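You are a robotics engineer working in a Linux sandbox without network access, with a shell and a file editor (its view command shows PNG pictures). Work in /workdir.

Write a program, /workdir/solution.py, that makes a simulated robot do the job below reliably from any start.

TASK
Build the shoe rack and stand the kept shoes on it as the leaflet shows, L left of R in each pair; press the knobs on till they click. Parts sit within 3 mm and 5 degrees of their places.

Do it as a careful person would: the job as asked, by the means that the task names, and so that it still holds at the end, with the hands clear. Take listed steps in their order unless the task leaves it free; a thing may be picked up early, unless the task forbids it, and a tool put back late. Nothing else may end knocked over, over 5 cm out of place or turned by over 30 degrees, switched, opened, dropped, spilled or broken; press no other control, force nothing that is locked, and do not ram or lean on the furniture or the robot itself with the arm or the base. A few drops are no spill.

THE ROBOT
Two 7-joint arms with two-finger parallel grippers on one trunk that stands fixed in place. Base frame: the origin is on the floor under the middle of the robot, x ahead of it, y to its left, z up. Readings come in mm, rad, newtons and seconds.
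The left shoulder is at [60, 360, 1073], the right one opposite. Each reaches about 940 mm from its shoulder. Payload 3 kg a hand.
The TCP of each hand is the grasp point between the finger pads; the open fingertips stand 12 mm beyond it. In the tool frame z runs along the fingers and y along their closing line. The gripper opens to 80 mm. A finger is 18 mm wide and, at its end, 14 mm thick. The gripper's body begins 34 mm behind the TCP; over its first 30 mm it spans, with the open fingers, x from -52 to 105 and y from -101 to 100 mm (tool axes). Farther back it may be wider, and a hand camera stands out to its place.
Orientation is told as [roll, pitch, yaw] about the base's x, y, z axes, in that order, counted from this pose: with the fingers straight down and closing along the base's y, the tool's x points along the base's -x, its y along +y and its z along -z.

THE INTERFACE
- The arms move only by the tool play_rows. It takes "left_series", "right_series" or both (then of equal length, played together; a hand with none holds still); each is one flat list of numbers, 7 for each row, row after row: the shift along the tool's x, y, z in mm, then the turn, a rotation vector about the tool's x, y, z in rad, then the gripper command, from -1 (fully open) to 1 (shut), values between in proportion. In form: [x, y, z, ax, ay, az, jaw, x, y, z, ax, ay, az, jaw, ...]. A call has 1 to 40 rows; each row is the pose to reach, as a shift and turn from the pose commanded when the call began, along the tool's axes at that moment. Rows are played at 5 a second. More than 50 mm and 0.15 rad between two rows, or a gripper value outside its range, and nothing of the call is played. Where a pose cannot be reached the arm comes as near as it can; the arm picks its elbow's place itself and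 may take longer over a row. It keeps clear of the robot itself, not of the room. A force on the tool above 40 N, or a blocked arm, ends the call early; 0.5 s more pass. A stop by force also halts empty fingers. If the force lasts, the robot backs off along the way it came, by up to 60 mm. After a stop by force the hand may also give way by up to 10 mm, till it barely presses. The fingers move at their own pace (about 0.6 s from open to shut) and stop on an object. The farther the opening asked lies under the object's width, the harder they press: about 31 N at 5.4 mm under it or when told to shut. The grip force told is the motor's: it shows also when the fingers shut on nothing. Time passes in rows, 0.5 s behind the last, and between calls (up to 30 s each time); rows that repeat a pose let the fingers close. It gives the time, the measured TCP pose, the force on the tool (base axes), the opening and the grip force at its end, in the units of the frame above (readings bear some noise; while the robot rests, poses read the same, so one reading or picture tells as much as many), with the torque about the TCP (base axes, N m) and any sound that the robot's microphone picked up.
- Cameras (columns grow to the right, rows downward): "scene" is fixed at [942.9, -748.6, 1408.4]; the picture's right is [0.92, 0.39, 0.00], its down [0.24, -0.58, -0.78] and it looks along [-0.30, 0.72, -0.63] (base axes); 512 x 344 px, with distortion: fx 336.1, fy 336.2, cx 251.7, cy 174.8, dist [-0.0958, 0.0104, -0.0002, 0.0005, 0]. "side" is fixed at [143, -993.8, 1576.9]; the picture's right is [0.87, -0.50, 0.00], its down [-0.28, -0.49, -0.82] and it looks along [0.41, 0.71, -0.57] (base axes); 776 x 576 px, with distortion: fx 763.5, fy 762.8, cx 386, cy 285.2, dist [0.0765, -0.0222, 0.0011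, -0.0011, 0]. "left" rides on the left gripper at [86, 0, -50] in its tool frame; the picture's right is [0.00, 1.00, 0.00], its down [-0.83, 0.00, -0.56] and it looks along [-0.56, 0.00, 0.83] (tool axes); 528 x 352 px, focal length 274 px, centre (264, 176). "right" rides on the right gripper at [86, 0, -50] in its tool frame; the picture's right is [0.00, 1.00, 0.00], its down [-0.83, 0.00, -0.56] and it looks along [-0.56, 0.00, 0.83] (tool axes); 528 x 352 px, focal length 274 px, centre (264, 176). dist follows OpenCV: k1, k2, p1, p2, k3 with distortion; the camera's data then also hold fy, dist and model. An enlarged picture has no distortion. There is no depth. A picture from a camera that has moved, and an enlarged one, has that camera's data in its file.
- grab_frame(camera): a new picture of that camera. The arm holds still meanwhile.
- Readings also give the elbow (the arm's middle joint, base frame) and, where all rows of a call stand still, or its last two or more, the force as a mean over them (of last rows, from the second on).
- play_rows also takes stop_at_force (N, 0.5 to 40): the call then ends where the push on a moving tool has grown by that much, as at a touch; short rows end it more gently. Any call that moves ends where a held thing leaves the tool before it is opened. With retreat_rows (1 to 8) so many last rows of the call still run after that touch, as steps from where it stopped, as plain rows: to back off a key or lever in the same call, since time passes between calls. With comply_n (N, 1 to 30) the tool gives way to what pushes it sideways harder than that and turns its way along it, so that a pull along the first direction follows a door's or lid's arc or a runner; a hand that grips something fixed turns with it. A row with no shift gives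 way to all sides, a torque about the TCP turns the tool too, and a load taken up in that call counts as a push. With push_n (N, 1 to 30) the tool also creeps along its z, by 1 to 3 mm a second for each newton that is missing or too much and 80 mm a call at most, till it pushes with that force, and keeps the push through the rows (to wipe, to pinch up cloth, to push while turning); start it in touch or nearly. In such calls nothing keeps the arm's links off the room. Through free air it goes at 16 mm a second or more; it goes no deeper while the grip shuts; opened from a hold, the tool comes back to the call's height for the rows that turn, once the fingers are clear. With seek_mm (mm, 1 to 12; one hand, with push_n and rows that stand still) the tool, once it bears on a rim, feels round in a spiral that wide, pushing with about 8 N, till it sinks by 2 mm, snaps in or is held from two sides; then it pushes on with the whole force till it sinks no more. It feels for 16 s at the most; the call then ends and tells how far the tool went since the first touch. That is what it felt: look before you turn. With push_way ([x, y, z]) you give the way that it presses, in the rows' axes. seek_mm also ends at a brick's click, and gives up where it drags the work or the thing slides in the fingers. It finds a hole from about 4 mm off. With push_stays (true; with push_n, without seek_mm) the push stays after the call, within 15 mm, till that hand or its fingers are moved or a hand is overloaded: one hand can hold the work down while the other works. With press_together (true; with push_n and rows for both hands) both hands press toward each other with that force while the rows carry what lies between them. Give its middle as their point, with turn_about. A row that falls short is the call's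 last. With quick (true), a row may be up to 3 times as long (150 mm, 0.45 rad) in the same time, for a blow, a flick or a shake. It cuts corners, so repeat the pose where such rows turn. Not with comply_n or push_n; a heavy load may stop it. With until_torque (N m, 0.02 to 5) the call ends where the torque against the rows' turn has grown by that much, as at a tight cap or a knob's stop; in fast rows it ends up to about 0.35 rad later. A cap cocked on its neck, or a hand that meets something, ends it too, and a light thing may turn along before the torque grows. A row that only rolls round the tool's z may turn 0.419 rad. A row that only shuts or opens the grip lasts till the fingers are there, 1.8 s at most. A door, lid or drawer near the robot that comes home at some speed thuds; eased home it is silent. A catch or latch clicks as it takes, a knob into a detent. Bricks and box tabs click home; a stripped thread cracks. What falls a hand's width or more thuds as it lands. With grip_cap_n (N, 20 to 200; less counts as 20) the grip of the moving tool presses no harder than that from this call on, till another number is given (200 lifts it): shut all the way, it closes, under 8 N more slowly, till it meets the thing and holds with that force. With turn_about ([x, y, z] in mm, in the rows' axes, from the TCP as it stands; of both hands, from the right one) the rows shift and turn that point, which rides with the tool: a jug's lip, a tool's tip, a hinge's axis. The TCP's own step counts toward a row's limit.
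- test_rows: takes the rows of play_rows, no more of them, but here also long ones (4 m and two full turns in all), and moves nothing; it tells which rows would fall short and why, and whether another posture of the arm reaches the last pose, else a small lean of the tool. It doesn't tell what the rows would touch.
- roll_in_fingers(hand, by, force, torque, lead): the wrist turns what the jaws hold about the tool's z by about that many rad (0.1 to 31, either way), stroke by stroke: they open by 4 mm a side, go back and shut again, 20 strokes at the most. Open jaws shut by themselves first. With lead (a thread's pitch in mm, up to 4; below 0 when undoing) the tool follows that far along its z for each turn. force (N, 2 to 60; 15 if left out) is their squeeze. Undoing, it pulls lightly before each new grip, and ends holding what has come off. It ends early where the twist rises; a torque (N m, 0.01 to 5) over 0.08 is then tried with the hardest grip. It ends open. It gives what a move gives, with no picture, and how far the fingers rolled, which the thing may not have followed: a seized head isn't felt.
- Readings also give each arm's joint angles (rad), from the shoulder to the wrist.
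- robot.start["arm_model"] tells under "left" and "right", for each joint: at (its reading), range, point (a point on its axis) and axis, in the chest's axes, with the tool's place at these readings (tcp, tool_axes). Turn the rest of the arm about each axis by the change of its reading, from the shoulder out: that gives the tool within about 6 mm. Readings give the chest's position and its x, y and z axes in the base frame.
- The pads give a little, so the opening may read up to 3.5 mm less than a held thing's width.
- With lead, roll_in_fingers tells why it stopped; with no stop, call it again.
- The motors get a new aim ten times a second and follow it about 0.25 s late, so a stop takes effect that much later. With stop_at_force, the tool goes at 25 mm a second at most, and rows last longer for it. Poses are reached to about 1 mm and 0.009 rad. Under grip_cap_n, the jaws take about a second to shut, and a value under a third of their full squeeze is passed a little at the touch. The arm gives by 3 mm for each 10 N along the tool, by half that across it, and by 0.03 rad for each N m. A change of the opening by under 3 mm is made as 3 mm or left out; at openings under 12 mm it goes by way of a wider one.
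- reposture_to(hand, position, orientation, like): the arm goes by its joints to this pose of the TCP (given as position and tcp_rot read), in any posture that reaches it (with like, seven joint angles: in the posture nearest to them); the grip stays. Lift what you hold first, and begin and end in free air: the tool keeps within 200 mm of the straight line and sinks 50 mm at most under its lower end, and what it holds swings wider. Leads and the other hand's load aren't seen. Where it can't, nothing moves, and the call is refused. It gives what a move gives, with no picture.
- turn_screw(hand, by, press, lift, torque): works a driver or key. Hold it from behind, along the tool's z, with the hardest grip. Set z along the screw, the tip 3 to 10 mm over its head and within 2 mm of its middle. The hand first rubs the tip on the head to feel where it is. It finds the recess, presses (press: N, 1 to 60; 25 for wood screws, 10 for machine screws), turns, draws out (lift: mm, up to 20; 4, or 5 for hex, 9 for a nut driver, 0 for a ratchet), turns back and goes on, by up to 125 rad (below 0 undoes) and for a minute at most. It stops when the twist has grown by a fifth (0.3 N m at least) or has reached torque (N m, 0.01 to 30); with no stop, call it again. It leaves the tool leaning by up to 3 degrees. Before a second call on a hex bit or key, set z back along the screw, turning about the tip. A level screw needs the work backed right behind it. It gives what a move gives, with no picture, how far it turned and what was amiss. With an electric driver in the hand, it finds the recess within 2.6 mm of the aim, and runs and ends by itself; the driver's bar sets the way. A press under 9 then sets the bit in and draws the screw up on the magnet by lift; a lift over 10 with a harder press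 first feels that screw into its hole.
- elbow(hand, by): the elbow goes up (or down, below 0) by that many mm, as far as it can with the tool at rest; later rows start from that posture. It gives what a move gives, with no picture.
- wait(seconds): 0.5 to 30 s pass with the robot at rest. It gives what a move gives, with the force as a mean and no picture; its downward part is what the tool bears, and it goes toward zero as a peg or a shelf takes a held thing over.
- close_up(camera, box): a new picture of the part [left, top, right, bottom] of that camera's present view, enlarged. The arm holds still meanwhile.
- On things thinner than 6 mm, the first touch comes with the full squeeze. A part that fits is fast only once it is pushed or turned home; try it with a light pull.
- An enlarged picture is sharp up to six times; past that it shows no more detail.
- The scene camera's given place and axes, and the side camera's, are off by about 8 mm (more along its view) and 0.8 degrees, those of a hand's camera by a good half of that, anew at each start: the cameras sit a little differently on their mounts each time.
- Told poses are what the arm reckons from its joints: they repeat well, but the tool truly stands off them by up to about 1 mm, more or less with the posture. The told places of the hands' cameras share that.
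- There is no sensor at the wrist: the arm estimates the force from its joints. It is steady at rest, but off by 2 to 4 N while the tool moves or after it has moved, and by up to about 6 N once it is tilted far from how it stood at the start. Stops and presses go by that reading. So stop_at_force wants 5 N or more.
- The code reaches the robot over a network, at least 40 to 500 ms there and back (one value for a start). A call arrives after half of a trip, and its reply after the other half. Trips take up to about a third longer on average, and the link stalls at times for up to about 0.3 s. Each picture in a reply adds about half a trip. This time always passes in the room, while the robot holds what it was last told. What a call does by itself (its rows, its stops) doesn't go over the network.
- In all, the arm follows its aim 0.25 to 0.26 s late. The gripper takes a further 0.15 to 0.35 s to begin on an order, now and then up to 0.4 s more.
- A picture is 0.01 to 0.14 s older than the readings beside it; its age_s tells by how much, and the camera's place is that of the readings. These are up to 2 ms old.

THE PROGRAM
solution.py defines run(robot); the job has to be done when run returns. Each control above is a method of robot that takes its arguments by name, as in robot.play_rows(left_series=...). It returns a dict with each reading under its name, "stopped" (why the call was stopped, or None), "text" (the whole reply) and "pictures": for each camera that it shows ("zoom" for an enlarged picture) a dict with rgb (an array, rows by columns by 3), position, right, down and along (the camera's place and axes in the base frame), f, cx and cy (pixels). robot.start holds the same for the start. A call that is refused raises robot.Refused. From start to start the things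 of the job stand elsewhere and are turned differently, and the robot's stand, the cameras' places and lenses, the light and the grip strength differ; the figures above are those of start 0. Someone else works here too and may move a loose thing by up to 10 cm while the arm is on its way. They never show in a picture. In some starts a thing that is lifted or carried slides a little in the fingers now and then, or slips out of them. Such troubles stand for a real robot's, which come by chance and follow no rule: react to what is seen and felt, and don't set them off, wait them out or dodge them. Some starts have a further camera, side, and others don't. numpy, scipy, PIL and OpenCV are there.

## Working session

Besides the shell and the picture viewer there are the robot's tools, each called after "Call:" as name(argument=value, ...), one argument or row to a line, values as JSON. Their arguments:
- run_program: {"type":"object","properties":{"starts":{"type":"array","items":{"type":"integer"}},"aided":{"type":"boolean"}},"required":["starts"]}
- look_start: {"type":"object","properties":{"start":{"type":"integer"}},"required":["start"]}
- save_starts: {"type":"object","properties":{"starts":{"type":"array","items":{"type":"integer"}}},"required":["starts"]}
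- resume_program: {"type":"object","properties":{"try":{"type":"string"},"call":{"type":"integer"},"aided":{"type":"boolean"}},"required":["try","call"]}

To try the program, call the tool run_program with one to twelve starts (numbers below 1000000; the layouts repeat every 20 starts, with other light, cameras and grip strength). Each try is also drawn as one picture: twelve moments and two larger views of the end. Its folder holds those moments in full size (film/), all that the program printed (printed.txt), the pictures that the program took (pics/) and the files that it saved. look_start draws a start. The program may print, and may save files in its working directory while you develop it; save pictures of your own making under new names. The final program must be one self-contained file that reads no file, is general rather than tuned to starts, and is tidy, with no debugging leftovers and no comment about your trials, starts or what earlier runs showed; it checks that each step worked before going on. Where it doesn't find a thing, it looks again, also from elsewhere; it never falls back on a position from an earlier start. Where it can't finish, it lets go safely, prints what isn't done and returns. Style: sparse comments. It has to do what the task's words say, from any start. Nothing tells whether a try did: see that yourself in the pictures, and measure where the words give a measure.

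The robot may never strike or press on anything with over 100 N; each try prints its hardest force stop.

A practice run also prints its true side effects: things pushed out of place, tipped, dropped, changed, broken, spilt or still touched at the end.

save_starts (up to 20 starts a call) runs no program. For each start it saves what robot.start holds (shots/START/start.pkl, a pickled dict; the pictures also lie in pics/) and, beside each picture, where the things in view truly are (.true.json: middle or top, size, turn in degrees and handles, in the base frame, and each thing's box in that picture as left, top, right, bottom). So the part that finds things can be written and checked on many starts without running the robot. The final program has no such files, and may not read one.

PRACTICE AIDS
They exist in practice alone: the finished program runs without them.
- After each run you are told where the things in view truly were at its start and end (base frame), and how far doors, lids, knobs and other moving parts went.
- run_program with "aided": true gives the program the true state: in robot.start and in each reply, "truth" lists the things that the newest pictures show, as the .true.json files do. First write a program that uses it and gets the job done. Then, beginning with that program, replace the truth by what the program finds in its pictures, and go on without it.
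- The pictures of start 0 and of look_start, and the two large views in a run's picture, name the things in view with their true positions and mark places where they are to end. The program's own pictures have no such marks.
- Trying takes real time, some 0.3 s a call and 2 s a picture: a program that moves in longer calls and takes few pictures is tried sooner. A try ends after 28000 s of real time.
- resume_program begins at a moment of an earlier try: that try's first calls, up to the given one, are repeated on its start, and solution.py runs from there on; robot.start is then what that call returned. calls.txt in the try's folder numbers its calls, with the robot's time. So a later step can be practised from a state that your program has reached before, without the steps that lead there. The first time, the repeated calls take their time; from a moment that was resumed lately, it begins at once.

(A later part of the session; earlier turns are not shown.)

```bash
cd /workdir && ls && ls dev src && wc -l src/* && cat dev/mk.sh && cat src/1core.py
```

```text
dev
pics
runs
shots
solution.py
src
start0
v
dev:
all.py
allfake.sh
ba.py
cal.py
col.py
dbg.py
dbg0.py
e1.py
e2.py
ed.py
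ef.py
fake.py
fing.py
fing2.py
fixm.py
geo.py
he18.npy
he18L.npy
he18R.npy
he6.pk
lg
lib0.py
m.py
mk.sh
mont.py
paste.py
rect.py
shape.py
shape_b.json
shape_s.json
shape_t.json
sock.py
summ.py
summ.txt
summ2.py
t1.py
t10.py
t11.py
t12.py
t2.py
t3.py
t4.py
t5.py
t6.py
t7.py
t8.py
t9.py
tri.py
u.py
x13.py
x14.py
x15.py
x16.py
x17.py
x18.py

src:
1core.py
2see.py
3job.py
  485 src/1core.py
  450 src/2see.py
  549 src/3job.py
 1484 total
#!/bin/sh
cd /workdir; cat src/[0-9]*.py > solution.py; for f in "$@"; do cat dev/$f.py >> solution.py; done; python -m py_compile solution.py && rm -rf __pycache__
"""Builds the toddler shoe rack and stands the shoes on it, in the leaflet's order.

Lengths are in mm and poses are 4 x 4 matrices in the base frame.
"""
import collections
import copy
import functools
import itertools

import cv2
import numpy as np
from numpy.linalg import inv, norm
from scipy.ndimage import map_coordinates
from scipy.optimize import least_squares
from scipy.spatial import KDTree
from scipy.spatial.transform import Rotation

TABLE = 740.0
OPEN = 80.0


# ---------------------------------------------------------------- geometry

def rigid(at=(0, 0, 0), turn=(0, 0, 0)):
    pose = np.eye(4)
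    pose[:3, :3] = cv2.Rodrigues(np.array(turn, float))[0]
    pose[:3, 3] = at
    return pose


def shift(x=0.0, y=0.0, z=0.0):
    return rigid((x, y, z))


def turn(roll=0.0, pitch=0.0, yaw=0.0):
    pose = np.eye(4)
    pose[:3, :3] = Rotation.from_euler("xyz", [roll, pitch, yaw], degrees=True).as_matrix()
    return pose


def put(pose, points):
    return np.asarray(points, float) @ pose[:3, :3].T + pose[:3, 3]


def at(pose):
    return pose[:3, 3].copy()


def moved_to(pose, place):
    return rigid(np.asarray(place) - at(pose)) @ pose


def at_height(pose, z):
    return shift(z=z - pose[2, 3]) @ pose


def rotvec(pose):
    return Rotation.from_matrix(pose[:3, :3]).as_rotvec()


def heading(pose):
    return np.degrees(np.arctan2(pose[1, 0] - pose[0, 1], pose[0, 0] + pose[1, 1]))


def lean(pose):
    return np.degrees(np.arccos(np.clip(pose[2, 2], -1, 1)))


def level(pose):
    return moved_to(turn(yaw=heading(pose)), at(pose))


def settled(pose):
    return level(pose) if lean(pose) < 3 else pose


def wrap(degrees, middle=0.0):
    return (degrees - middle + 180) % 360 - 180 + middle


def apart(a, b):
    """Distance and angle (degrees) between two poses."""
    return norm(at(a) - at(b)), np.degrees(norm(rotvec(inv(a) @ b)))


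def corners(xs, ys, zs):
    return np.array(list(itertools.product(xs, ys, zs)), float)


def ring(radius, z, count=24):
    a = np.linspace(0, 2 * np.pi, count, endpoint=False)
    return np.c_[radius * np.cos(a), radius * np.sin(a), np.full(count, float(z))]


DOWN = turn(pitch=180)
MOUNT = shift(86, 0, -50) @ turn(pitch=-34.26) @ turn(yaw=90)


def hand(place, yaw=0.0, pitch=0.0, roll=0.0):
    return rigid(place) @ turn(roll, pitch, yaw) @ DOWN


def overlook(place, yaw, height):
    """The pose of a hand at that height whose camera has a place well in view."""
    back = 0.42 * (height + 50 - place[2]) - 86
    return at_height(rigid(place) @ turn(yaw=yaw) @ hand((-back, 0, 0)), height)


# ---------------------------------------------------------------- pictures

def fill(shape, groups):
    """Mask of the convex hulls of groups of pixels."""
    mask = np.zeros(shape, np.uint8)
    for pixels in groups:
        cv2.fillConvexPoly(mask, cv2.convexHull(np.int32(np.clip(pixels, -9000, 9000).round())), 1)
    return mask


class View:
    """A picture of a hand camera, with the pose of its tool."""

    def __init__(self, picture, mount, width):
        told = np.eye(4)
        axes = np.transpose([picture["right"], picture["down"], picture["along"]])
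        told[:3, :3] = Rotation.from_matrix(axes).as_matrix()
        told[:3, 3] = picture["position"]
        self.tool = told @ inv(MOUNT)
        self.camera = self.tool @ mount
        self.inverse = inv(self.camera)
        self.width = width
        self.f = picture["f"]
        self.centre = np.array([picture["cx"], picture["cy"]]) - 0.5
        self.rgb = cv2.GaussianBlur(np.asarray(picture["rgb"], np.float32), (0, 0), 0.7)
        self.grey = self.rgb.mean(2)
        self.size = np.array(self.grey.shape[::-1])
        self.scene = {}
        self.images = {}

    def scale(self, place):
        """Pixels to the millimetre at a place."""
        return self.f / max(put(self.inverse, place)[2], 60.0)

    def pixels(self, points):
        seen = put(self.inverse, points)
        return self.f * seen[..., :2] / np.maximum(seen[..., 2:], 1.0) + self.centre

    def on_plane(self, pixels, z):
        flat = (np.asarray(pixels, float) - self.centre) / self.f
        rays = flat @ self.camera[:3, :2].T + self.camera[:3, 2]
        return at(self.camera) + rays * (z - self.camera[2, 3]) / np.minimum(rays[..., 2:], -0.02)

    def inside(self, pixels, margin=3):
        return ((pixels > margin) & (pixels < self.size - 1 - margin)).all(-1)

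    def cover(self, solids):
        """Mask of what convex solids, each given by its corners, cover."""
        return fill(self.grey.shape, map(self.pixels, solids))

    def fingers(self):
        solids = []
        for side in (1, -1):
            y = side * (self.width / 2 + np.array([-1.0, 15.5, 7.0, 17.0, 18.0, 29.0]))
            solids.append(corners((-10, 10), y[:2], (-6, 12.5)))
            solids.append(np.r_[corners((-10, 10), y[2:4], [-4]), corners((-12, 12), y[4:], [-19])])
            solids.append(corners((-12, 12), y[4:], (-19, -36)))
        return cv2.dilate(self.cover(put(self.tool, solid) for solid in solids), np.ones((7, 7), np.uint8))

    def shows(self, pixels):
        return self.inside(pixels, 5) & (sample(self.fingers, pixels) == 0)


def crossing(views, places):
    """The point that each view sees in the direction of its place."""
    eyes = np.array([at(view.camera) for view in views])
    rays = (places - eyes) / norm(places - eyes, axis=1, keepdims=True)
    square = np.eye(3) - rays[:, :, None] * rays[:, None]
    return np.linalg.lstsq(np.vstack(square), (square @ eyes[..., None]).ravel(), rcond=None)[0]


def sample(image, pixels):
    return map_coordinates(image, np.moveaxis(pixels[..., ::-1], -1, 0), order=1, mode="nearest")


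def edge(start, end, brighter, count, signed=1):
    """Points on a straight edge: place, direction, the way to its brighter side, and if that is sure."""
    places = np.linspace(start, end, count)
    along = (places[-1] - places[0]) / norm(places[-1] - places[0])
    return np.c_[places, np.tile([*along, *brighter, signed], (count, 1))]


def circle(radius, z):
    """Edge points round something darker than its surroundings."""
    return np.c_[ring(radius, z, 32), np.roll(ring(1, 0, 32), 8, 0), ring(1, 0, 32), np.ones(32)]


def box_outline(solid, eye):
    """Edge points on the outline of a bright box with rounded edges, as an eye sees it."""
    axes, rounding, edges = np.eye(3), 1.0, []
    half = np.ptp(solid, axis=0) / 2 - rounding
    for k, a, b in itertools.product(range(3), (1, -1), (1, -1)):
        first, second = a * axes[k - 1], b * axes[k - 2]
        middle = half * (first + second) + solid.mean(0)
        out = np.cross(axes[k], middle - eye)
        out *= np.sign(out @ (first + second)) / norm(out)
        if min(out @ first, out @ second) >= 0:
            middle, span = middle + rounding * out, axes[k] * (half - 1.5)
            edges.append(edge(middle - span, middle + span, -out, int(8 + half[k] / 3)))
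    return np.vstack(edges)


def across(view, pose, edges):
    """For each edge point, the direction in the picture that leads over the edge to its brighter side."""
    here = view.pixels(put(pose, edges[:, :3]))
    along = view.pixels(put(pose, edges[:, :3] + 0.1 * edges[:, 3:6])) - here
    normal = along[:, ::-1] * [1, -1] / (norm(along, axis=1, keepdims=True) + 1e-9)
    brighter = view.pixels(put(pose, edges[:, :3] + 0.1 * edges[:, 6:9])) - here
    return normal * np.sign((brighter * normal).sum(1, keepdims=True))


def find_edges(view, image, pose, edges, reach, contrast):
    """The strongest rise near each edge point: the points that have one, its pixels, the normals."""
    here, normal = view.pixels(put(pose, edges[:, :3])), across(view, pose, edges)
    along = normal[:, ::-1] * [1, -1]
    offsets = np.arange(-reach - 1.5, reach + 1.51, 0.5)
    line = here[:, None] + offsets[:, None] * normal[:, None]
    profile = sum(sample(image, line + k * along[:, None]) for k in (-1, 0, 1)) / 3
    step = (profile[:, 4:] + profile[:, 3:-1] - profile[:, 1:-3] - profile[:, :-4]) / 3
    step = np.where(edges[:, 9:] > 0, step, abs(step))
    best = step.argmax(1)
    k = best.clip(1, step.shape[1] - 2)
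    a, b, c = (step[np.arange(len(k)), k + d] for d in (-1, 0, 1))
    offset = offsets[k + 2] + 0.25 * (a - c) / np.minimum(a - 2 * b + c, -1e-6)
    found = here + offset[:, None] * normal
    good = (best == k) & (b > contrast) & view.inside(found)
    return edges[good, :3], found[good], normal[good]


def edge_misfit(view, pose, match):
    points, found, normal = match
    return ((view.pixels(put(pose, points)) - found) * normal).sum(1)


def adjust(pose, misfit, scale, prior, spread):
    """The pose that makes a misfit small, outliers apart, and keeps near a prior (mm, degrees)."""
    spread = np.r_[spread[:3], np.radians(spread[3:])]
    change = inv(prior) @ pose

    def trial(x):
        return prior @ rigid(x[:3] * spread[:3], x[3:] * spread[3:])

    def cost(x):
        r = misfit(trial(x)) / scale
        return np.r_[np.sign(r) * np.sqrt(np.log1p(r * r)), x]

    start = np.r_[at(change), rotvec(change)] / spread
    return trial(start + least_squares(lambda x: cost(start + x), np.zeros(6), max_nfev=15).x)


def pad_edges(width):
    """The outlines of the black finger pads, in the tool frame."""
    edges = []
    for side in (1, -1):
        inner, front, top = side * (width / 2 + np.array([2.0, 9.42, 8.03]))
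        edges += [edge((8.74, front, -4.2), (8.74, front, 9.5), (0, side, 0), 30),
                  edge((7.3, top, -5.08), (-7.3, top, -5.08), (0, side, 0), 25),
                  edge((8.17, inner, 11.0), (8.17, top, 11.0), (0, 0, 1), 10),
                  edge((-9.49, inner, -4.35), (-9.49, top - side, -4.35), (-1, 0, 0), 10),
                  edge((8.17, inner, -4.35), (8.17, top - side, -4.35), (0, 0, 1), 10, signed=0)]
    return np.vstack(edges)


def rough_mount(view):
    """Where the camera sits, to a millimetre or two, from the dark pads on the white fingers."""
    half = view.width / 2
    dark = np.r_[corners([8.7], half + np.array([3, 8.2]), (-3, 1, 5, 9.5)),
                 corners((-7, -2, 4), half + np.array([3, 6.8]), [-4.8])]
    light = np.r_[corners([8.7], half + np.array([10.6, 12.6]), (-3, 1, 5, 9)),
                  corners((-7, -2, 4), [half + 9.5], [-5.5])]
    steps = np.arange(-18, 18.1, 1.0)
    offsets = corners(steps, steps, steps)

    def shade(points):
        both = np.r_[points, points * [1, -1, 1]]
        return np.log(8 + sample(view.grey, view.pixels(put(view.tool, both - offsets[:, None]))))

    pads = shade(dark)
    score = shade(light).mean(1) - pads.mean(1) - 0.5 * pads.std(1)
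    return rigid(offsets[score.argmax()]) @ inv(view.tool) @ view.camera


def fit_mount(views, mount):
    def tool(view, trial):
        return view.camera @ inv(trial)

    prior = moved_to(MOUNT, at(mount))
    for reach in (16, 8, 4, 3):
        matches = [find_edges(v, v.grey, tool(v, mount), pad_edges(v.width), reach, 1.5) for v in views]

        def misfit(trial):
            return np.concatenate([edge_misfit(v, tool(v, trial), m) for v, m in zip(views, matches)])

        mount = adjust(mount, misfit, reach / 8, prior, (3, 3, 3, 0.3, 0.3, 0.3))
    shown = sum(v.inside(v.pixels(put(tool(v, mount), pad_edges(v.width)[:, :3]))).sum() for v in views)
    return mount, (abs(misfit(mount)) < 0.7).sum() / max(shown, 100)


def mount_error(sightings, pose, points):
    """The change of a mount that makes level points, seen from several sides, lie in one place."""
    spread = np.r_[0.3, 0.3, 0.3, np.radians([1, 1, 1]), 10, 10, 0.7, np.radians([0.1, 0.1, 3])]

    def unknowns(x):
        x = (x * spread).reshape(4, 3)
        return rigid(x[0], x[1]), pose @ rigid(x[2], x[3])

    def cost(x):
        change, truly = unknowns(x)
        errors = [x]
        for view, seen in sightings:
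            pixels = view.pixels(put(seen, points))
            expected = view.pixels(put(view.tool @ inv(view.tool @ change) @ truly, points))
            errors.append(2 * (expected - pixels)[view.inside(pixels)].ravel() / view.scale(at(seen)))
        return np.concatenate(errors)

    return unknowns(least_squares(cost, np.zeros(12)).x)[0]


# ---------------------------------------------------------------- arms

class Trouble(Exception):
    """A step did not go as it should."""


class Arm:
    def __init__(self, robot, name):
        self.robot, self.name = robot, name
        self.side = 1 if name == "left" else -1
        self.reply = robot.start
        self.shoulder = np.add(robot.start["chest position"], robot.start["arm_model"][name]["point"][0])
        self.mount = MOUNT
        self.opening = OPEN
        self.aim = self.pose
        self.aim_readings = 1
        self.clicked = False

    def read(self, what):
        return np.array(self.reply[f"{self.name}_{what}"], float)

    @property
    def pose(self):
        return rigid(self.read("position")) @ turn(*np.degrees(self.read("tcp_rot"))) @ DOWN

    @property
    def width(self):
        return float(self.read("gripper_width"))

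    def bearing(self, place):
        return np.degrees(np.arctan2(place[1] - self.shoulder[1], place[0] - self.shoulder[0]))

    def twist(self, pose):
        """How far the last joint stands from the middle of its range, in degrees."""
        return wrap(heading(pose @ DOWN) - self.bearing(at(pose)) + 45 * self.side)

    def stretch(self, pose):
        """Distance from the shoulder to the wrist."""
        x, y, z = put(inv(pose), self.shoulder)
        return np.hypot(np.hypot(x, y) - 88, z + 207)

    def within_reach(self, pose):
        """The pose, shifted along the arm if it lies too far out or too near."""
        out = (at(pose) - self.shoulder) * [1, 1, 0]
        by = max(330 - norm(out), 0) - 1.1 * max(self.stretch(pose) - 708, 0)
        return rigid(by * out / norm(out)) @ pose

    def between(self, a, b, pace):
        """Poses from a to b, eased at both ends, turning the way that the wrist can."""
        yaws = [self.twist(p) + self.bearing(at(p)) - 45 * self.side for p in (a, b)]
        tilts = [rotvec(turn(yaw=-y) @ p @ DOWN) for y, p in zip(yaws, (a, b))]
        angle = np.radians(abs(yaws[1] - yaws[0])) + norm(tilts[1] - tilts[0])
        count = int(max(norm(at(b) - at(a)) / pace, angle / 0.11)) + 1
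        steps = np.r_[0.3, 0.7, np.ones(count - 1), 0.6, 0.2] if count > 1 and pace > 8 else np.ones(count)
        return [rigid(at(a) + s * (at(b) - at(a))) @ turn(yaw=yaws[0] + s * (yaws[1] - yaws[0]))
                @ rigid(turn=tilts[0] + s * (tilts[1] - tilts[0])) @ DOWN
                for s in np.cumsum(steps) / steps.sum()]

    def series(self, poses):
        steps = [inv(self.aim) @ pose for pose in poses]
        rows = [[*at(step), *rotvec(step), 1 - 2 * self.opening / OPEN] for step in steps]
        return {f"{self.name}_series": np.round(rows, 5).ravel().tolist()}

    def play(self, poses, **options):
        """Moves through the poses; returns why it was stopped, if it was."""
        while poses:
            count = 1
            while count < min(40, len(poses)) and apart(self.aim, poses[count])[1] < 125:
                count += 1
            self.reply = self.robot.play_rows(**self.series(poses[:count]), **options)
            self.follow(poses[count - 1], self.reply["stopped"] or "push_n" in options)
            self.clicked |= any(sound in str(self.reply.get("heard")) for sound in ("snap", "click"))
            if self.reply["stopped"]:
                return self.reply["stopped"]
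            poses = poses[count:]
        return None

    def follow(self, aim, anew):
        """Keeps track of the commanded pose, about which the reached poses scatter."""
        distance, angle = apart(aim, self.pose)
        self.aim_readings = 1 if anew or distance > 3 or angle > 1.5 else min(self.aim_readings + 1, 8)
        error = inv(aim) @ self.pose
        self.aim = aim @ rigid(at(error) / self.aim_readings, rotvec(error) / self.aim_readings)

    def route(self, goals, pace):
        poses = [self.aim]
        for goal in goals:
            if apart(poses[-1], goal)[1] < 0.12:
                goal = moved_to(poses[-1], at(goal))
            if max(apart(poses[-1], goal)) > 0.05:
                poses += self.between(poses[-1], goal, pace)
        return poses[1:] or poses

    def go(self, *goals, pace=45.0, opening=None):
        if opening is not None:
            self.opening = opening
        for way in (goals, goals[-1:]):
            poses = self.route(way, pace)
            stopped = self.play(poses + poses[-1:] * 2)
            if stopped:
                raise Trouble(stopped)
            distance, angle = apart(self.pose, goals[-1])
            if distance < 3 and angle < 1.5:
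                return
        if distance > 6 or angle > 3:
            raise Trouble(f"the {self.name} arm fell short")

    def raise_elbow(self):
        """Brings the elbow back over the arm when it has swung out, away from walls."""
        out, elbow = at(self.pose) - self.shoulder, self.read("elbow") - self.shoulder
        if abs(np.cross(out, elbow)[2]) > 70 * norm(out[:2]):
            self.reply = self.robot.elbow(hand=self.name, by=200)
            self.follow(self.aim, self.reply["stopped"])

    def feel(self, goal, force=6.0, pace=3.0):
        """Moves slowly to a goal; tells whether it touched something on the way."""
        return bool(self.play(self.route([goal], pace), stop_at_force=force))

    def press(self, force):
        """Pushes down, then takes back what the arm gave under the load."""
        self.play([self.aim] * 10, push_n=force, push_way=(-self.aim[2, :3]).tolist())
        self.play([shift(z=0.27 * self.read("wrist_force")[2]) @ self.aim] * 3)
        self.follow(self.aim, True)

    def jaws(self, opening):
        self.opening = float(np.clip(opening, 0, OPEN))
        self.play([self.aim] * 5)

    def can_reach(self, goal):
        poses = self.route([goal], 400.0)
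        poses = poses[::-1][::len(poses) // 40 + 1][::-1]
        return "would fall short" not in self.robot.test_rows(**self.series(poses))["text"]

    def look(self, points=None, margin=0.12):
        """A picture, enlarged round the points if any are given."""
        if points is None:
            picture = self.robot.grab_frame(camera=self.name)["pictures"][self.name]
            return View(picture, self.mount, self.width)
        whole = self.robot.start["pictures"][self.name]
        size = np.array(whole["rgb"].shape[1::-1], float)
        seen = put(inv(self.pose @ self.mount), points)
        pixels = whole["f"] * seen[:, :2] / np.maximum(seen[:, 2:], 1.0) + [whole["cx"], whole["cy"]]
        low, high = pixels.min(0).clip(0, size), pixels.max(0).clip(0, size)
        half = size / 2 * np.clip(((high - low) / size).max() * (1 + 2 * margin), 1 / 6, 1)
        middle = np.clip((low + high) / 2, half, size - half)
        box = np.r_[middle - half, middle + half].round().tolist()
        return View(self.robot.close_up(camera=self.name, box=box)["pictures"]["zoom"], self.mount, self.width)

    def calibrate(self):
        """Finds how the camera sits on the hand, from the fingers that it sees."""
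        self.mount = rough_mount(self.look())
        pad = corners((-11, 11), (38, 56), (-8, 14))
        views = [self.look(put(self.pose, pad * [1, side, 1]), 0.05) for side in (1, -1)]
        self.jaws(14)
        views.append(self.look(put(self.pose, corners((-11, 11), (-22, 22), (-8, 14))), 0.05))
        self.jaws(OPEN)
        self.mount, share = fit_mount(views, self.mount)
        return share > 0.5
```

```bash
cd /workdir && cat src/2see.py
```

```text
# ---------------------------------------------------------------- things

# How far a fit may stray from what is expected: mm along x, y, z and degrees about them
RESTING = (20, 20, 0.3, 0.1, 0.1, 15)
TUMBLED = (20, 20, 20, 20, 20, 20)

# Where the fingers take a thing, in which directions, what they then read and how far the tool may lean
Grip = collections.namedtuple("Grip", "place yaws width pitches", defaults=[(0, -7, -14, -20, -27, 10, 25)])


def box(xs, ys, zs):
    return np.sort(np.transpose([xs, ys, zs]).astype(float), axis=0)


def peaks(score, radius, count):
    """Indices of the highest separate maxima."""
    score = score.copy()
    for _ in range(count):
        i, j = np.unravel_index(score.argmax(), score.shape)
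        yield i, j
        score[max(i - radius, 0):i + radius, max(j - radius, 0):j + radius] = -np.inf


class Thing:
    """A part or a shoe, with the pose in which it was last seen.

    It looks the same when turned by one of its spins, sinks by its entry when it is fitted,
    and comes in line with fingers that close on it at one of its slants.
    """
    contrast, least_share = 0.025, 0.7
    spins, entry, slants = [0], 0.0, [0]

    def __init__(self):
        self.pose = None

    def __str__(self):
        return self.kind

    def bounds(self):
        return corners(*zip(np.min(self.boxes, (0, 1)), np.max(self.boxes, (0, 1))))

    def surface(self):
        return np.vstack([corners(*(np.linspace(a, b, int((b - a) / 14) + 2) for a, b in solid.T))
                          for solid in self.boxes])

    def hides(self, pose, eye, points):
        eye, points = put(inv(pose), eye), put(inv(pose), points)
        length = norm(points - eye, axis=1)
        rays = (points - eye + 1e-7) / length[:, None]
        times = (np.array(self.boxes)[:, :, None] - eye) / rays
        enter, leave = times.min(1).max(-1), times.max(1).min(-1)
        return ((enter < leave) & (leave > 0) & (enter < length - 4)).any(0)

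    def gap(self, pose, points):
        """Its distance from the nearest of the points, or from the table."""
        solids, local = np.array(self.boxes), put(inv(pose), points)
        local = local[((local > self.bounds[0] - 30) & (local < self.bounds[-1] + 30)).all(1)]
        outside = np.maximum(solids[:, :1] - local, local - solids[:, 1:]).max(-1)
        lowest = (solids * pose[2, :3]).min(1).sum(1).min() + pose[2, 3]
        return min(outside.min(initial=30), lowest - TABLE - 4)

    def image(self, view):
        """The picture, worked so that this kind of thing stands out."""
        if self.kind not in view.images:
            view.images[self.kind] = self.enhance(view)
        return view.images[self.kind]

    def measure(self, views, pose, spread=RESTING):
        return fit(pose, {self: np.eye(4)}, views, spread)

    def doubts(self, view, guess):
        """The poses that a rough guess may have been mistaken for."""
        return [guess]

    def identify(self, view, guess, spread=RESTING):
        fits = [self.measure([view], pose, spread) for pose in self.doubts(view, guess)]
        return self.measure([view], level(best_of(fits)[0]), spread) if len(fits) > 1 else fits[0]

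    def holds(self):
        """The poses of a tool that holds it, in its own frame, each with its width and its rank."""
        for rank, grip in enumerate(self.grips):
            for spin, yaw, pitch in itertools.product(self.spins, grip.yaws, grip.pitches):
                yield turn(yaw=spin) @ hand(grip.place, yaw, pitch), grip.width, rank


class Hand(Thing):
    """A gripper with its camera, in the tool frame."""
    kind = "hand"

    def __init__(self, opening):
        super().__init__()
        self.boxes = [box((-22, 22), (-101, 101), (-100, -34)), box((-52, -21), (-25, 25), (-90, -40)),
                      box((72, 113), (-25, 25), (-80, -36)), box((20, 90), (-10, 10), (-105, -55)),
                      box((-55, 50), (-55, 55), (-200, -90))]
        for side, (inner, outer, z) in itertools.product((1, -1), (
                (0, 15, (2, 12)), (0, 17, (-5, 2)), (8, 20, (-9, -5)), (10, 23, (-13, -9)), (12, 28, (-34, -13)))):
            self.boxes.append(box((-9, 9), side * (opening / 2 + np.array([inner, outer])), z))

    def comes_down(self, pose, points, room, way=(0, 0, 1)):
        """Whether it can come straight down to a pose and keep that far from the points."""
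        return all(self.gap(rigid(np.multiply(way, z)) @ pose, points) > room + z / 50 for z in range(0, 200, 25))


class Frame(Thing):
    """A slatted frame; the origin is the middle of its top and y runs along the slats."""
    CORNERS = np.array([(68, -147, 0), (68, 147, 0), (-68, -147, 0), (-68, 147, 0)], float)
    SLATS = -13.2
    contrast, floor = 0.06, TABLE
    boxes = [box((-83, 83), (-159, 159), (-22, -14.2)),
             *(box((74 * s, 83 * s), (-159, 159), (-22, -0.5)) for s in (1, -1)),
             *(box((-83, 83), (134 * s, 159 * s), (-22, -0.5)) for s in (1, -1))]

    def enhance(self, view):
        return np.log(view.grey + 30)

    def gaps(self):
        return np.vstack([edge((s * x, -127, self.SLATS), (s * x, 127, self.SLATS), (s * way, 0, 0), 24)
                          for s in (1, -1) for x, way in ((12, -1), (17, 1), (41, -1), (46, 1))])

    def holes(self):
        return np.vstack([self.hole + np.r_[corner, np.zeros(7)] for corner in self.CORNERS])

    def edges(self, view, pose):
        return np.r_[self.gaps, self.holes]

    def doubts(self, view, guess):
        return [guess @ shift(x) for x in (0, 29, -29)]

    def guesses(self, view, floor):
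        step, z = 3.0, floor + self.height
        origin = view.on_plane(view.centre, z) - [480, 480, 9]
        cells = np.arange(320) * step
        pixels = view.pixels(origin + np.stack([*np.meshgrid(cells, cells, indexing="ij"), np.zeros((320, 320))], -1))
        flat = sample(self.image(view), pixels)
        dark = np.minimum(cv2.morphologyEx(flat, cv2.MORPH_BLACKHAT, np.ones((7, 7))), 0.6) * view.shows(pixels)
        x, y = abs(np.mgrid[-62:63, -62:63] * step)
        pattern = (abs(abs(x - 29) - 14.5) < 3) * (y < 134) + 3.0 * (np.hypot(x - 68, y - 147) < 7)
        within = (x < 80) & (y < 157)
        pattern = np.float32(within * (pattern - pattern[within].mean()))
        yaws = np.arange(-90, 90, 2.5)
        scores = np.array([cv2.filter2D(dark, -1, cv2.warpAffine(
            pattern, cv2.getRotationMatrix2D((62, 62), yaw, 1), (125, 125))) for yaw in yaws])
        for i, j in peaks(scores.max(0), 45, 3):
            yield shift(origin[0] + i * step, origin[1] + j * step, z) @ turn(yaw=yaws[scores[:, i, j].argmax()])


class Base(Frame):
    kind, height = "base", 34.0
    hole = np.vstack([edge((*(6.4 * u + 4 * u[::-1]), -1.2), (*(6.4 * u - 4 * u[::-1]), -1.2), (*u, 0), 8)
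                      for u in np.array([(1, 0), (0, 1), (-1, 0), (0, -1)])])


class Shelf(Frame):
    kind, height = "shelf", 22.0
    grips, spins, entry = [Grip((-79, 0, 1), [-90], 10.0)], [0, 180], 32.5
    hole = circle(5.85, -0.5)


class HeldShelf(Shelf):
    """In the air only its holes keep their look, whatever lies behind it."""

    def edges(self, view, pose):
        return self.holes


class Post(Thing):
    """The origin is at the shoulder over the square tenon; z runs up to the round dowel."""
    kind, contrast, floor = "post", 0.02, TABLE + 22
    grips, spins, entry = [Grip((0, 0, 107), [0], 17.5)], range(0, 360, 90), 16.0
    BODY, TIP = 105.0, 137.5
    boxes = [box((-6, 6), (-6, 6), (-16, 0)), box((-9, 9), (-9, 9), (0, BODY)), box((-5, 5), (-5, 5), (BODY, TIP))]

    def enhance(self, view):
        return (view.rgb.min(2) / (view.rgb[..., 0] + 30)) ** 2

    def edges(self, view, pose):
        """The foot of the dowel and the outline of the white body."""
        eye, foot = put(inv(pose), at(view.camera)), circle(5.0, self.BODY)
        facing = (foot[:, :2] @ eye[:2] > 2.5 * norm(eye[:2])) & (eye[2] > self.BODY + 20)
        return np.r_[foot[facing], box_outline(self.boxes[1], eye)]

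    def guesses(self, view, floor):
        cells = np.arange(-330, 331, 3.0)
        feet = view.on_plane(view.centre, floor) + corners(cells, cells, [0])
        aside = np.cross(feet - at(view.camera), [0, 0, 1])
        aside *= 18 / (norm(aside, axis=1, keepdims=True) + 1e-9)

        def pale(heights, offset=0.0):
            return np.sqrt([sample(self.image(view), view.pixels(feet + offset + [0, 0, z])) for z in heights])

        heights = np.linspace(0, 90, 7)
        body = pale(heights)
        score = np.minimum(body - np.maximum(pale(heights, aside), pale(heights, -aside)), 0.15).mean(0)
        score += 0.5 * np.minimum(body.min(0) - pale((116, 124, 132)).max(0), 0.15)
        score[~view.shows(view.pixels(feet)) | ~view.shows(view.pixels(feet + [0, 0, 125]))] = -1
        for i, j in peaks(score.reshape(len(cells), -1), 8, 6):
            if score[i * len(cells) + j] > 0.05:
                yield rigid(feet[i * len(cells) + j])


class Coloured(Thing):
    """A thing known by its colour and by its shape, which is a stack of rings."""
    floor = TABLE + 4
    # hue, how far it may stray, least saturation, and the mix of red, green and blue that shows the outline best
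    COLOURS = {"boot": (263, 32, 0.28, (0.0, -1.1, 1.0)), "strap shoe": (1, 11, 0.42, (1.0, -1.4, 0.3)),
               "trainer": (26, 12, 0.56, (1.0, -1.2, 0.0)), "knob": (138, 35, 0.22, (-1.0, 2.0, -1.0))}

    def enhance(self, view):
        return view.rgb @ np.float32(self.COLOURS[self.kind][3]) / (cv2.GaussianBlur(view.grey, (0, 0), 8) + 40)

    def mask(self, view):
        hue, stray, least, _ = self.COLOURS[self.kind]
        h, s, v = cv2.split(cv2.cvtColor(view.rgb / 255, cv2.COLOR_RGB2HSV))
        strong = np.clip((s * v / (v + 0.02) - least) / 0.1 + 0.5, 0, 1)
        return np.float32(strong * (abs(wrap(h - hue)) < stray) * (1 - view.fingers))

    def silhouette(self, view, pose):
        world = put(pose, self.rings)
        return view.cover(np.r_[a, b] for a, b in zip(world, world[1:]))

    def edges(self, view, pose):
        seen = put(view.inverse @ pose, self.rings)
        flat = seen[..., :2] / np.maximum(seen[..., 2:], 10)
        low, zoom = flat.min((0, 1)), 400 / np.ptp(flat, axis=(0, 1)).max()
        cells = (flat - low) * zoom
        mask = fill((401, 401), np.concatenate([cells[1:], cells[:-1]], 1))
        outline = max(cv2.findContours(mask, cv2.RETR_EXTERNAL, cv2.CHAIN_APPROX_NONE)[0], key=len)[:, 0]
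        along = (np.roll(outline, -6, 0) - np.roll(outline, 6, 0))[::12] / 12
        outline = outline[::12]
        depth = seen.reshape(-1, 3)[KDTree(cells.reshape(-1, 2)).query(outline)[1], 2:]
        back = inv(pose) @ view.camera
        ones = np.ones(len(outline))
        return np.c_[put(back, np.c_[outline / zoom + low, ones] * depth), along @ back[:3, :2].T,
                     along[:, ::-1] * [1, -1] @ back[:3, :2].T, ones]

    def pattern(self, view, pose):
        return self.silhouette(view, pose)

    def guesses(self, view, floor):
        mask = self.mask(view)
        middle = self.bounds.mean(0)
        size = np.ptp(self.bounds, axis=0)[1] * view.scale(view.on_plane(view.centre, floor))
        for _ in range(self.tries):
            _, density, _, pixel = cv2.minMaxLoc(cv2.GaussianBlur(mask, (0, 0), size / 3))
            if density < 0.25:
                break
            place = view.on_plane(pixel, floor + middle[2]) - [0, 0, middle[2]]
            fits = [self.slide(view, mask, rigid(place) @ turn(yaw=yaw)) for yaw in self.yaws]
            score, pose = self.slide(view, mask, max(fits, key=lambda fit: fit[0])[1])
            if score > 0.4:
                yield pose
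                mask *= 1 - cv2.dilate(self.silhouette(view, pose), np.ones((5, 5), np.uint8))
            else:
                cv2.circle(mask, pixel, int(size / 2), 0, -1)

    def stray_mask(self, view):
        """Where its colour shows, apart from the things of its kind that are known."""
        mask = self.mask(view)
        for other, pose in view.scene.items():
            if other.kind == self.kind and other is not self:
                mask *= 1 - cv2.dilate(other.silhouette(view, pose), np.ones((7, 7), np.uint8))
        return mask

    def spots(self, view):
        """Pixels at which one may be lying."""
        size = np.ptp(self.bounds, axis=0)[1] * view.scale(view.on_plane(view.centre, TABLE))
        density = cv2.GaussianBlur(self.stray_mask(view), (0, 0), size / 3)
        return [(j, i) for i, j in peaks(density, int(2 * size), 2) if density[i, j] > 0.25]

    def tumbled(self, views, place):
        """Its pose, however it lies near a place, from pictures of several sides."""
        masks, middle = [self.stray_mask(view) for view in views], self.bounds.mean(0)

        def match(pose):
            scores, slid = zip(*(self.slide(view, mask, pose) for view, mask in zip(views, masks)))
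            centre = crossing(views, np.array([put(pose, middle) for pose in slid]))
            return rigid(centre - put(pose, middle)) @ pose, sum(scores)

        for _ in range(2):
            place = put(best_of(match(rigid(place) @ turn(yaw=yaw) @ rigid(-middle)) for yaw in self.yaws)[0], middle)
        guesses = [match(rigid(place) @ turn(*tilt, yaw) @ rigid(-middle))
                   for tilt in self.tilts for yaw in range(0, 360, 15)]
        guesses.sort(key=lambda guess: -guess[1])
        fits = [self.measure(views, match(pose)[0], TUMBLED) for pose, score in guesses[:10] if score > 0.5]
        return self.measure(views, best_of(fits)[0], TUMBLED) if fits else (None, 0.0)

    def slide(self, view, mask, pose):
        """Shifts the pose to where the thing best covers a mask."""
        middle = put(pose, self.bounds.mean(0))
        pixel, scale = view.pixels(middle), view.scale(middle)
        shape = self.pattern(view, pose)
        band = cv2.dilate(shape, np.ones((3, 3), np.uint8), iterations=int(6 * scale) + 1)
        if shape.sum() < 30:
            return 0.0, pose
        x, y, w, h = cv2.boundingRect(band)
        play = int(0.4 * np.ptp(self.bounds) * scale)
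        near = np.pad(mask, play)[y:y + h + 2 * play, x:x + w + 2 * play]
        weights = np.float32(2.0 * shape - band)[y:y + h, x:x + w] / int(shape.sum())
        _, score, _, corner = cv2.minMaxLoc(cv2.matchTemplate(np.float32(near), weights, cv2.TM_CCORR))
        return score, rigid(view.on_plane(pixel + corner - play, middle[2]) - middle) @ pose


class Knob(Coloured):
    """The origin is the middle of its underside."""
    kind, yaws, tries, tilts = "knob", [0], 8, [(0, 0), (90, 0)]
    grips, spins, entry = [Grip((0, 0, 20), [0], 23.5)], range(0, 360, 30), 10.0
    boxes = [box((-11.5, 11.5), (-11.5, 11.5), (0, 25))]
    rings = np.array([ring(r, z, 72) for r, z in
                      ((11.2, 0), (11.2, 4), (11.2, 8), (11.2, 12), (12.1, 14.5), (12.1, 17.5),
                       (11.6, 20.2), (10.4, 22.3), (8.0, 23.9), (4.3, 24.8))])


class Shoe(Coloured):
    """The origin is the middle of the sole, the toe lies along x; side is 1 for L and -1 for R."""
    yaws, tries, least_share = range(0, 360, 15), 4, 0.5
    tilts = [(0, 0), (0, 28), (0, -28), (40, 0), (-40, 0), (90, 0), (-90, 0)]
    slants = [0, 7, -7, 14, -14]
    PINCH = [90, -90], 10.5, (0, -8, 8, -18, 18)
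    GRIPS = {"boot": [Grip((-33, 0.7, 80), [90, -90], 48.0, (0, -7, -14, 14, -28, 28, -42, 42, -55, 55))],
             "strap shoe": [Grip((-25, 1.5, 38), [0, 180], 37.0), Grip((-59.5, 1.5, 38), *PINCH)],
             "trainer": [Grip((-27, 1.6, 42), [0, 180], 36.0), Grip((-59.2, 1.5, 47), *PINCH)]}
    LETTERS = [[(6, 4), (6, 29), (24, 29)],
               [(5, 30), (5, 5), (18, 5), (22, 8), (22, 14), (18, 18), (5, 18), (16, 18), (23, 30)]]
    # Slices of a left upper: height, heel end, toe end, half width at either end, bend, roundness, rise of the ends
    SLICES = {
        "boot": [(11.5, -64.3, 63.7, 20.1, 27.6, 3.5, 0.44, 2.0),
                 (18.9, -63.4, 64.5, 20.1, 27.0, 3.6, 0.59, 1.4),
                 (27.2, -62.8, 61.3, 20.5, 21.8, 3.1, 0.64, -0.5),
                 (35.6, -63.7, 34.7, 21.4, 16.8, 0.2, 0.59, -1.5),
                 (46.7, -62.9, 11.7, 20.2, 17.3, -2.2, 0.81, -1.6),
                 (59.7, -61.6, -3.2, 19.9, 19.5, -2.7, 0.95, -0.6),
                 (73.1, -61.4, -8.5, 19.7, 19.9, -3.3, 0.98, -0.0),
                 (76.9, -63.7, -8.2, 22.6, 24.9, -4.2, 0.97, 0.2),
                 (80.0, -62.2, -6.9, 21.3, 23.1, -3.7, 0.94, 0.6)],
        "strap shoe": [(9.0, -65.1, 64.5, 18.8, 25.7, 3.9, 0.48, 3.6),
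                       (17.1, -63.6, 63.2, 18.5, 28.4, 3.1, 0.78, 3.4),
                       (24.9, -62.9, 52.1, 17.8, 24.6, 1.3, 0.75, 0.6),
                       (31.2, -63.0, 27.4, 17.8, 18.8, -1.5, 0.67, 1.3),
                       (39.5, -63.7, 1.6, 17.3, 19.4, -4.8, 0.47, 5.3)],
        "trainer": [(11.2, -65.0, 64.3, 17.6, 24.8, 3.4, 0.47, 5.5),
                    (19.9, -64.0, 63.1, 16.8, 23.4, 3.5, 0.54, 3.0),
                    (27.0, -63.6, 52.7, 17.4, 19.9, 1.4, 0.63, -0.2),
                    (35.5, -64.3, 27.4, 18.5, 15.6, -0.8, 0.55, -0.5),
                    (46.4, -62.8, 2.2, 17.3, 20.1, -4.1, 0.46, 8.7)],
    }

    def __init__(self, kind, side=0):
        super().__init__()
        self.kind, self.side = kind, side
        collar = self.rings[-1].max(0)
        self.boxes = [box((-66, 0), (-collar[1], collar[1]), (0, collar[2])), box((0, 66), (-26, 26), (0, 33))]

    def __str__(self):
        return f"{self.kind} {'L' if self.side > 0 else 'R'}"

    @property
    def grips(self):
        return [grip._replace(place=np.multiply(grip.place, (1, self.side, 1))) for grip in self.GRIPS[self.kind]]

    @property
    def rings(self):
        slices = np.array(self.SLICES[self.kind])
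        steps = np.arange(0, len(slices) - 0.99, 1 / 3)
        z, heel, toe, back, front, bend, power, rise = (
            np.interp(steps, np.arange(len(slices)), column)[:, None] for column in slices.T)
        a = np.linspace(0, 2 * np.pi, 120, endpoint=False) + 0.02
        s = np.sign(np.cos(a)) * abs(np.cos(a)) ** power
        t = (s + 1) / 2
        y = (back + (front - back) * t * t * (3 - 2 * t)) * np.sin(a) + self.side * (0.7 - bend * t ** 3)
        return np.stack([heel + (toe - heel) * t, y, z + rise * s ** 4], -1)

    def surface(self):
        rings = self.rings[::3, ::4]
        return np.r_[rings[0] * [1.04, 1.04, 0], rings.reshape(-1, 3)]

    def pattern(self, view, pose):
        collar = self.rings[-1]
        bare = [0.8 * collar + 0.2 * collar.mean(0)]
        if self.kind == "trainer":
            bare.append(np.r_[corners([10], (-13, 13), [48]), corners([32], (-9, 9), [37])])
        return self.silhouette(view, pose) & (1 - view.cover(put(pose, points) for points in bare))

    def read_tag(self, view, pose):
        """How much more the letter on the heel looks like an L than an R; 0 where none is seen."""
        y, z = np.meshgrid(np.arange(11, -11, -0.5), np.arange(40, 16, -0.5))
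        pixels = view.pixels(put(pose, np.stack([0 * y - 66.5, y, z], -1)))
        eye = put(inv(pose), at(view.camera)) - [-66.5, 0, 28]
        if eye[0] > -0.3 * norm(eye) or not view.shows(pixels).all():
            return 0.0
        scores = []
        for stroke in self.LETTERS:
            letter = cv2.polylines(np.ones((34, 28), np.float32), [np.int32(stroke)], False, 0, 2)
            scores.append(cv2.matchTemplate(sample(view.rgb[..., 1], pixels), cv2.GaussianBlur(letter, (0, 0), 1),
                                            cv2.TM_CCOEFF_NORMED).max())
        return scores[0] - scores[1] if max(scores) > 0.6 else 0.0

    def measure(self, views, pose, spread=RESTING):
        """Also settles which foot it is for, by its shape and its tag."""
        fits = {}
        for self.side in (1, -1):
            fits[self.side] = super().measure(views, pose, spread)
        best = best_of(fits.values())[0]
        self.side = 1 if fits[1][1] - fits[-1][1] + sum(self.read_tag(view, best) for view in views) > 0 else -1
        return fits[self.side]

    def doubts(self, view, guess):
        mask = self.mask(view)
        return [self.slide(view, mask, guess @ turn(yaw=yaw))[1] for yaw in (0, 180)]


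def best_of(fits):
    return max(fits, key=lambda result: result[1])


def fit(prior, parts, views, spread, reach=8.0):
    """Fits things that move as one, each given with its place in a frame, to pictures.

    Returns the frame's pose and the share of the edges in sight that were found there.
    """
    pose = prior
    for reach in (reach, 0.7 * reach, 0.3 * reach, 1.2):
        matches, shown = [], 0
        for view, (thing, offset) in itertools.product(views, parts.items()):
            edges = thing.edges(view, pose @ offset)
            edges = edges[view.shows(view.pixels(put(pose @ offset, edges[:, :3])))]
            for other, place in {**view.scene, **{part: pose @ parts[part] for part in parts}}.items():
                if len(edges) and (other is not thing or isinstance(thing, Frame)):
                    edges = edges[~other.hides(place, at(view.camera), put(pose @ offset, edges[:, :3]))]
            if len(edges):
                scale = view.scale(put(pose @ offset, edges[:, :3].mean(0)))
                found = find_edges(view, thing.image(view), pose @ offset, edges,
                                   max(reach * scale, 2.5), thing.contrast)
                matches.append((view, offset, found, np.clip(scale, 1.0, 4.0)))
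                shown += len(edges)
        if sum(len(found[0]) for _, _, found, _ in matches) < 10:
            return prior, 0.0

        def misfit(trial):
            return np.concatenate([edge_misfit(view, trial @ offset, found) / scale
                                   for view, offset, found, scale in matches])

        pose = adjust(pose, misfit, reach / 3, prior, spread)
    return pose, np.clip(2 - abs(misfit(pose)), 0, 1).sum() / shown
```

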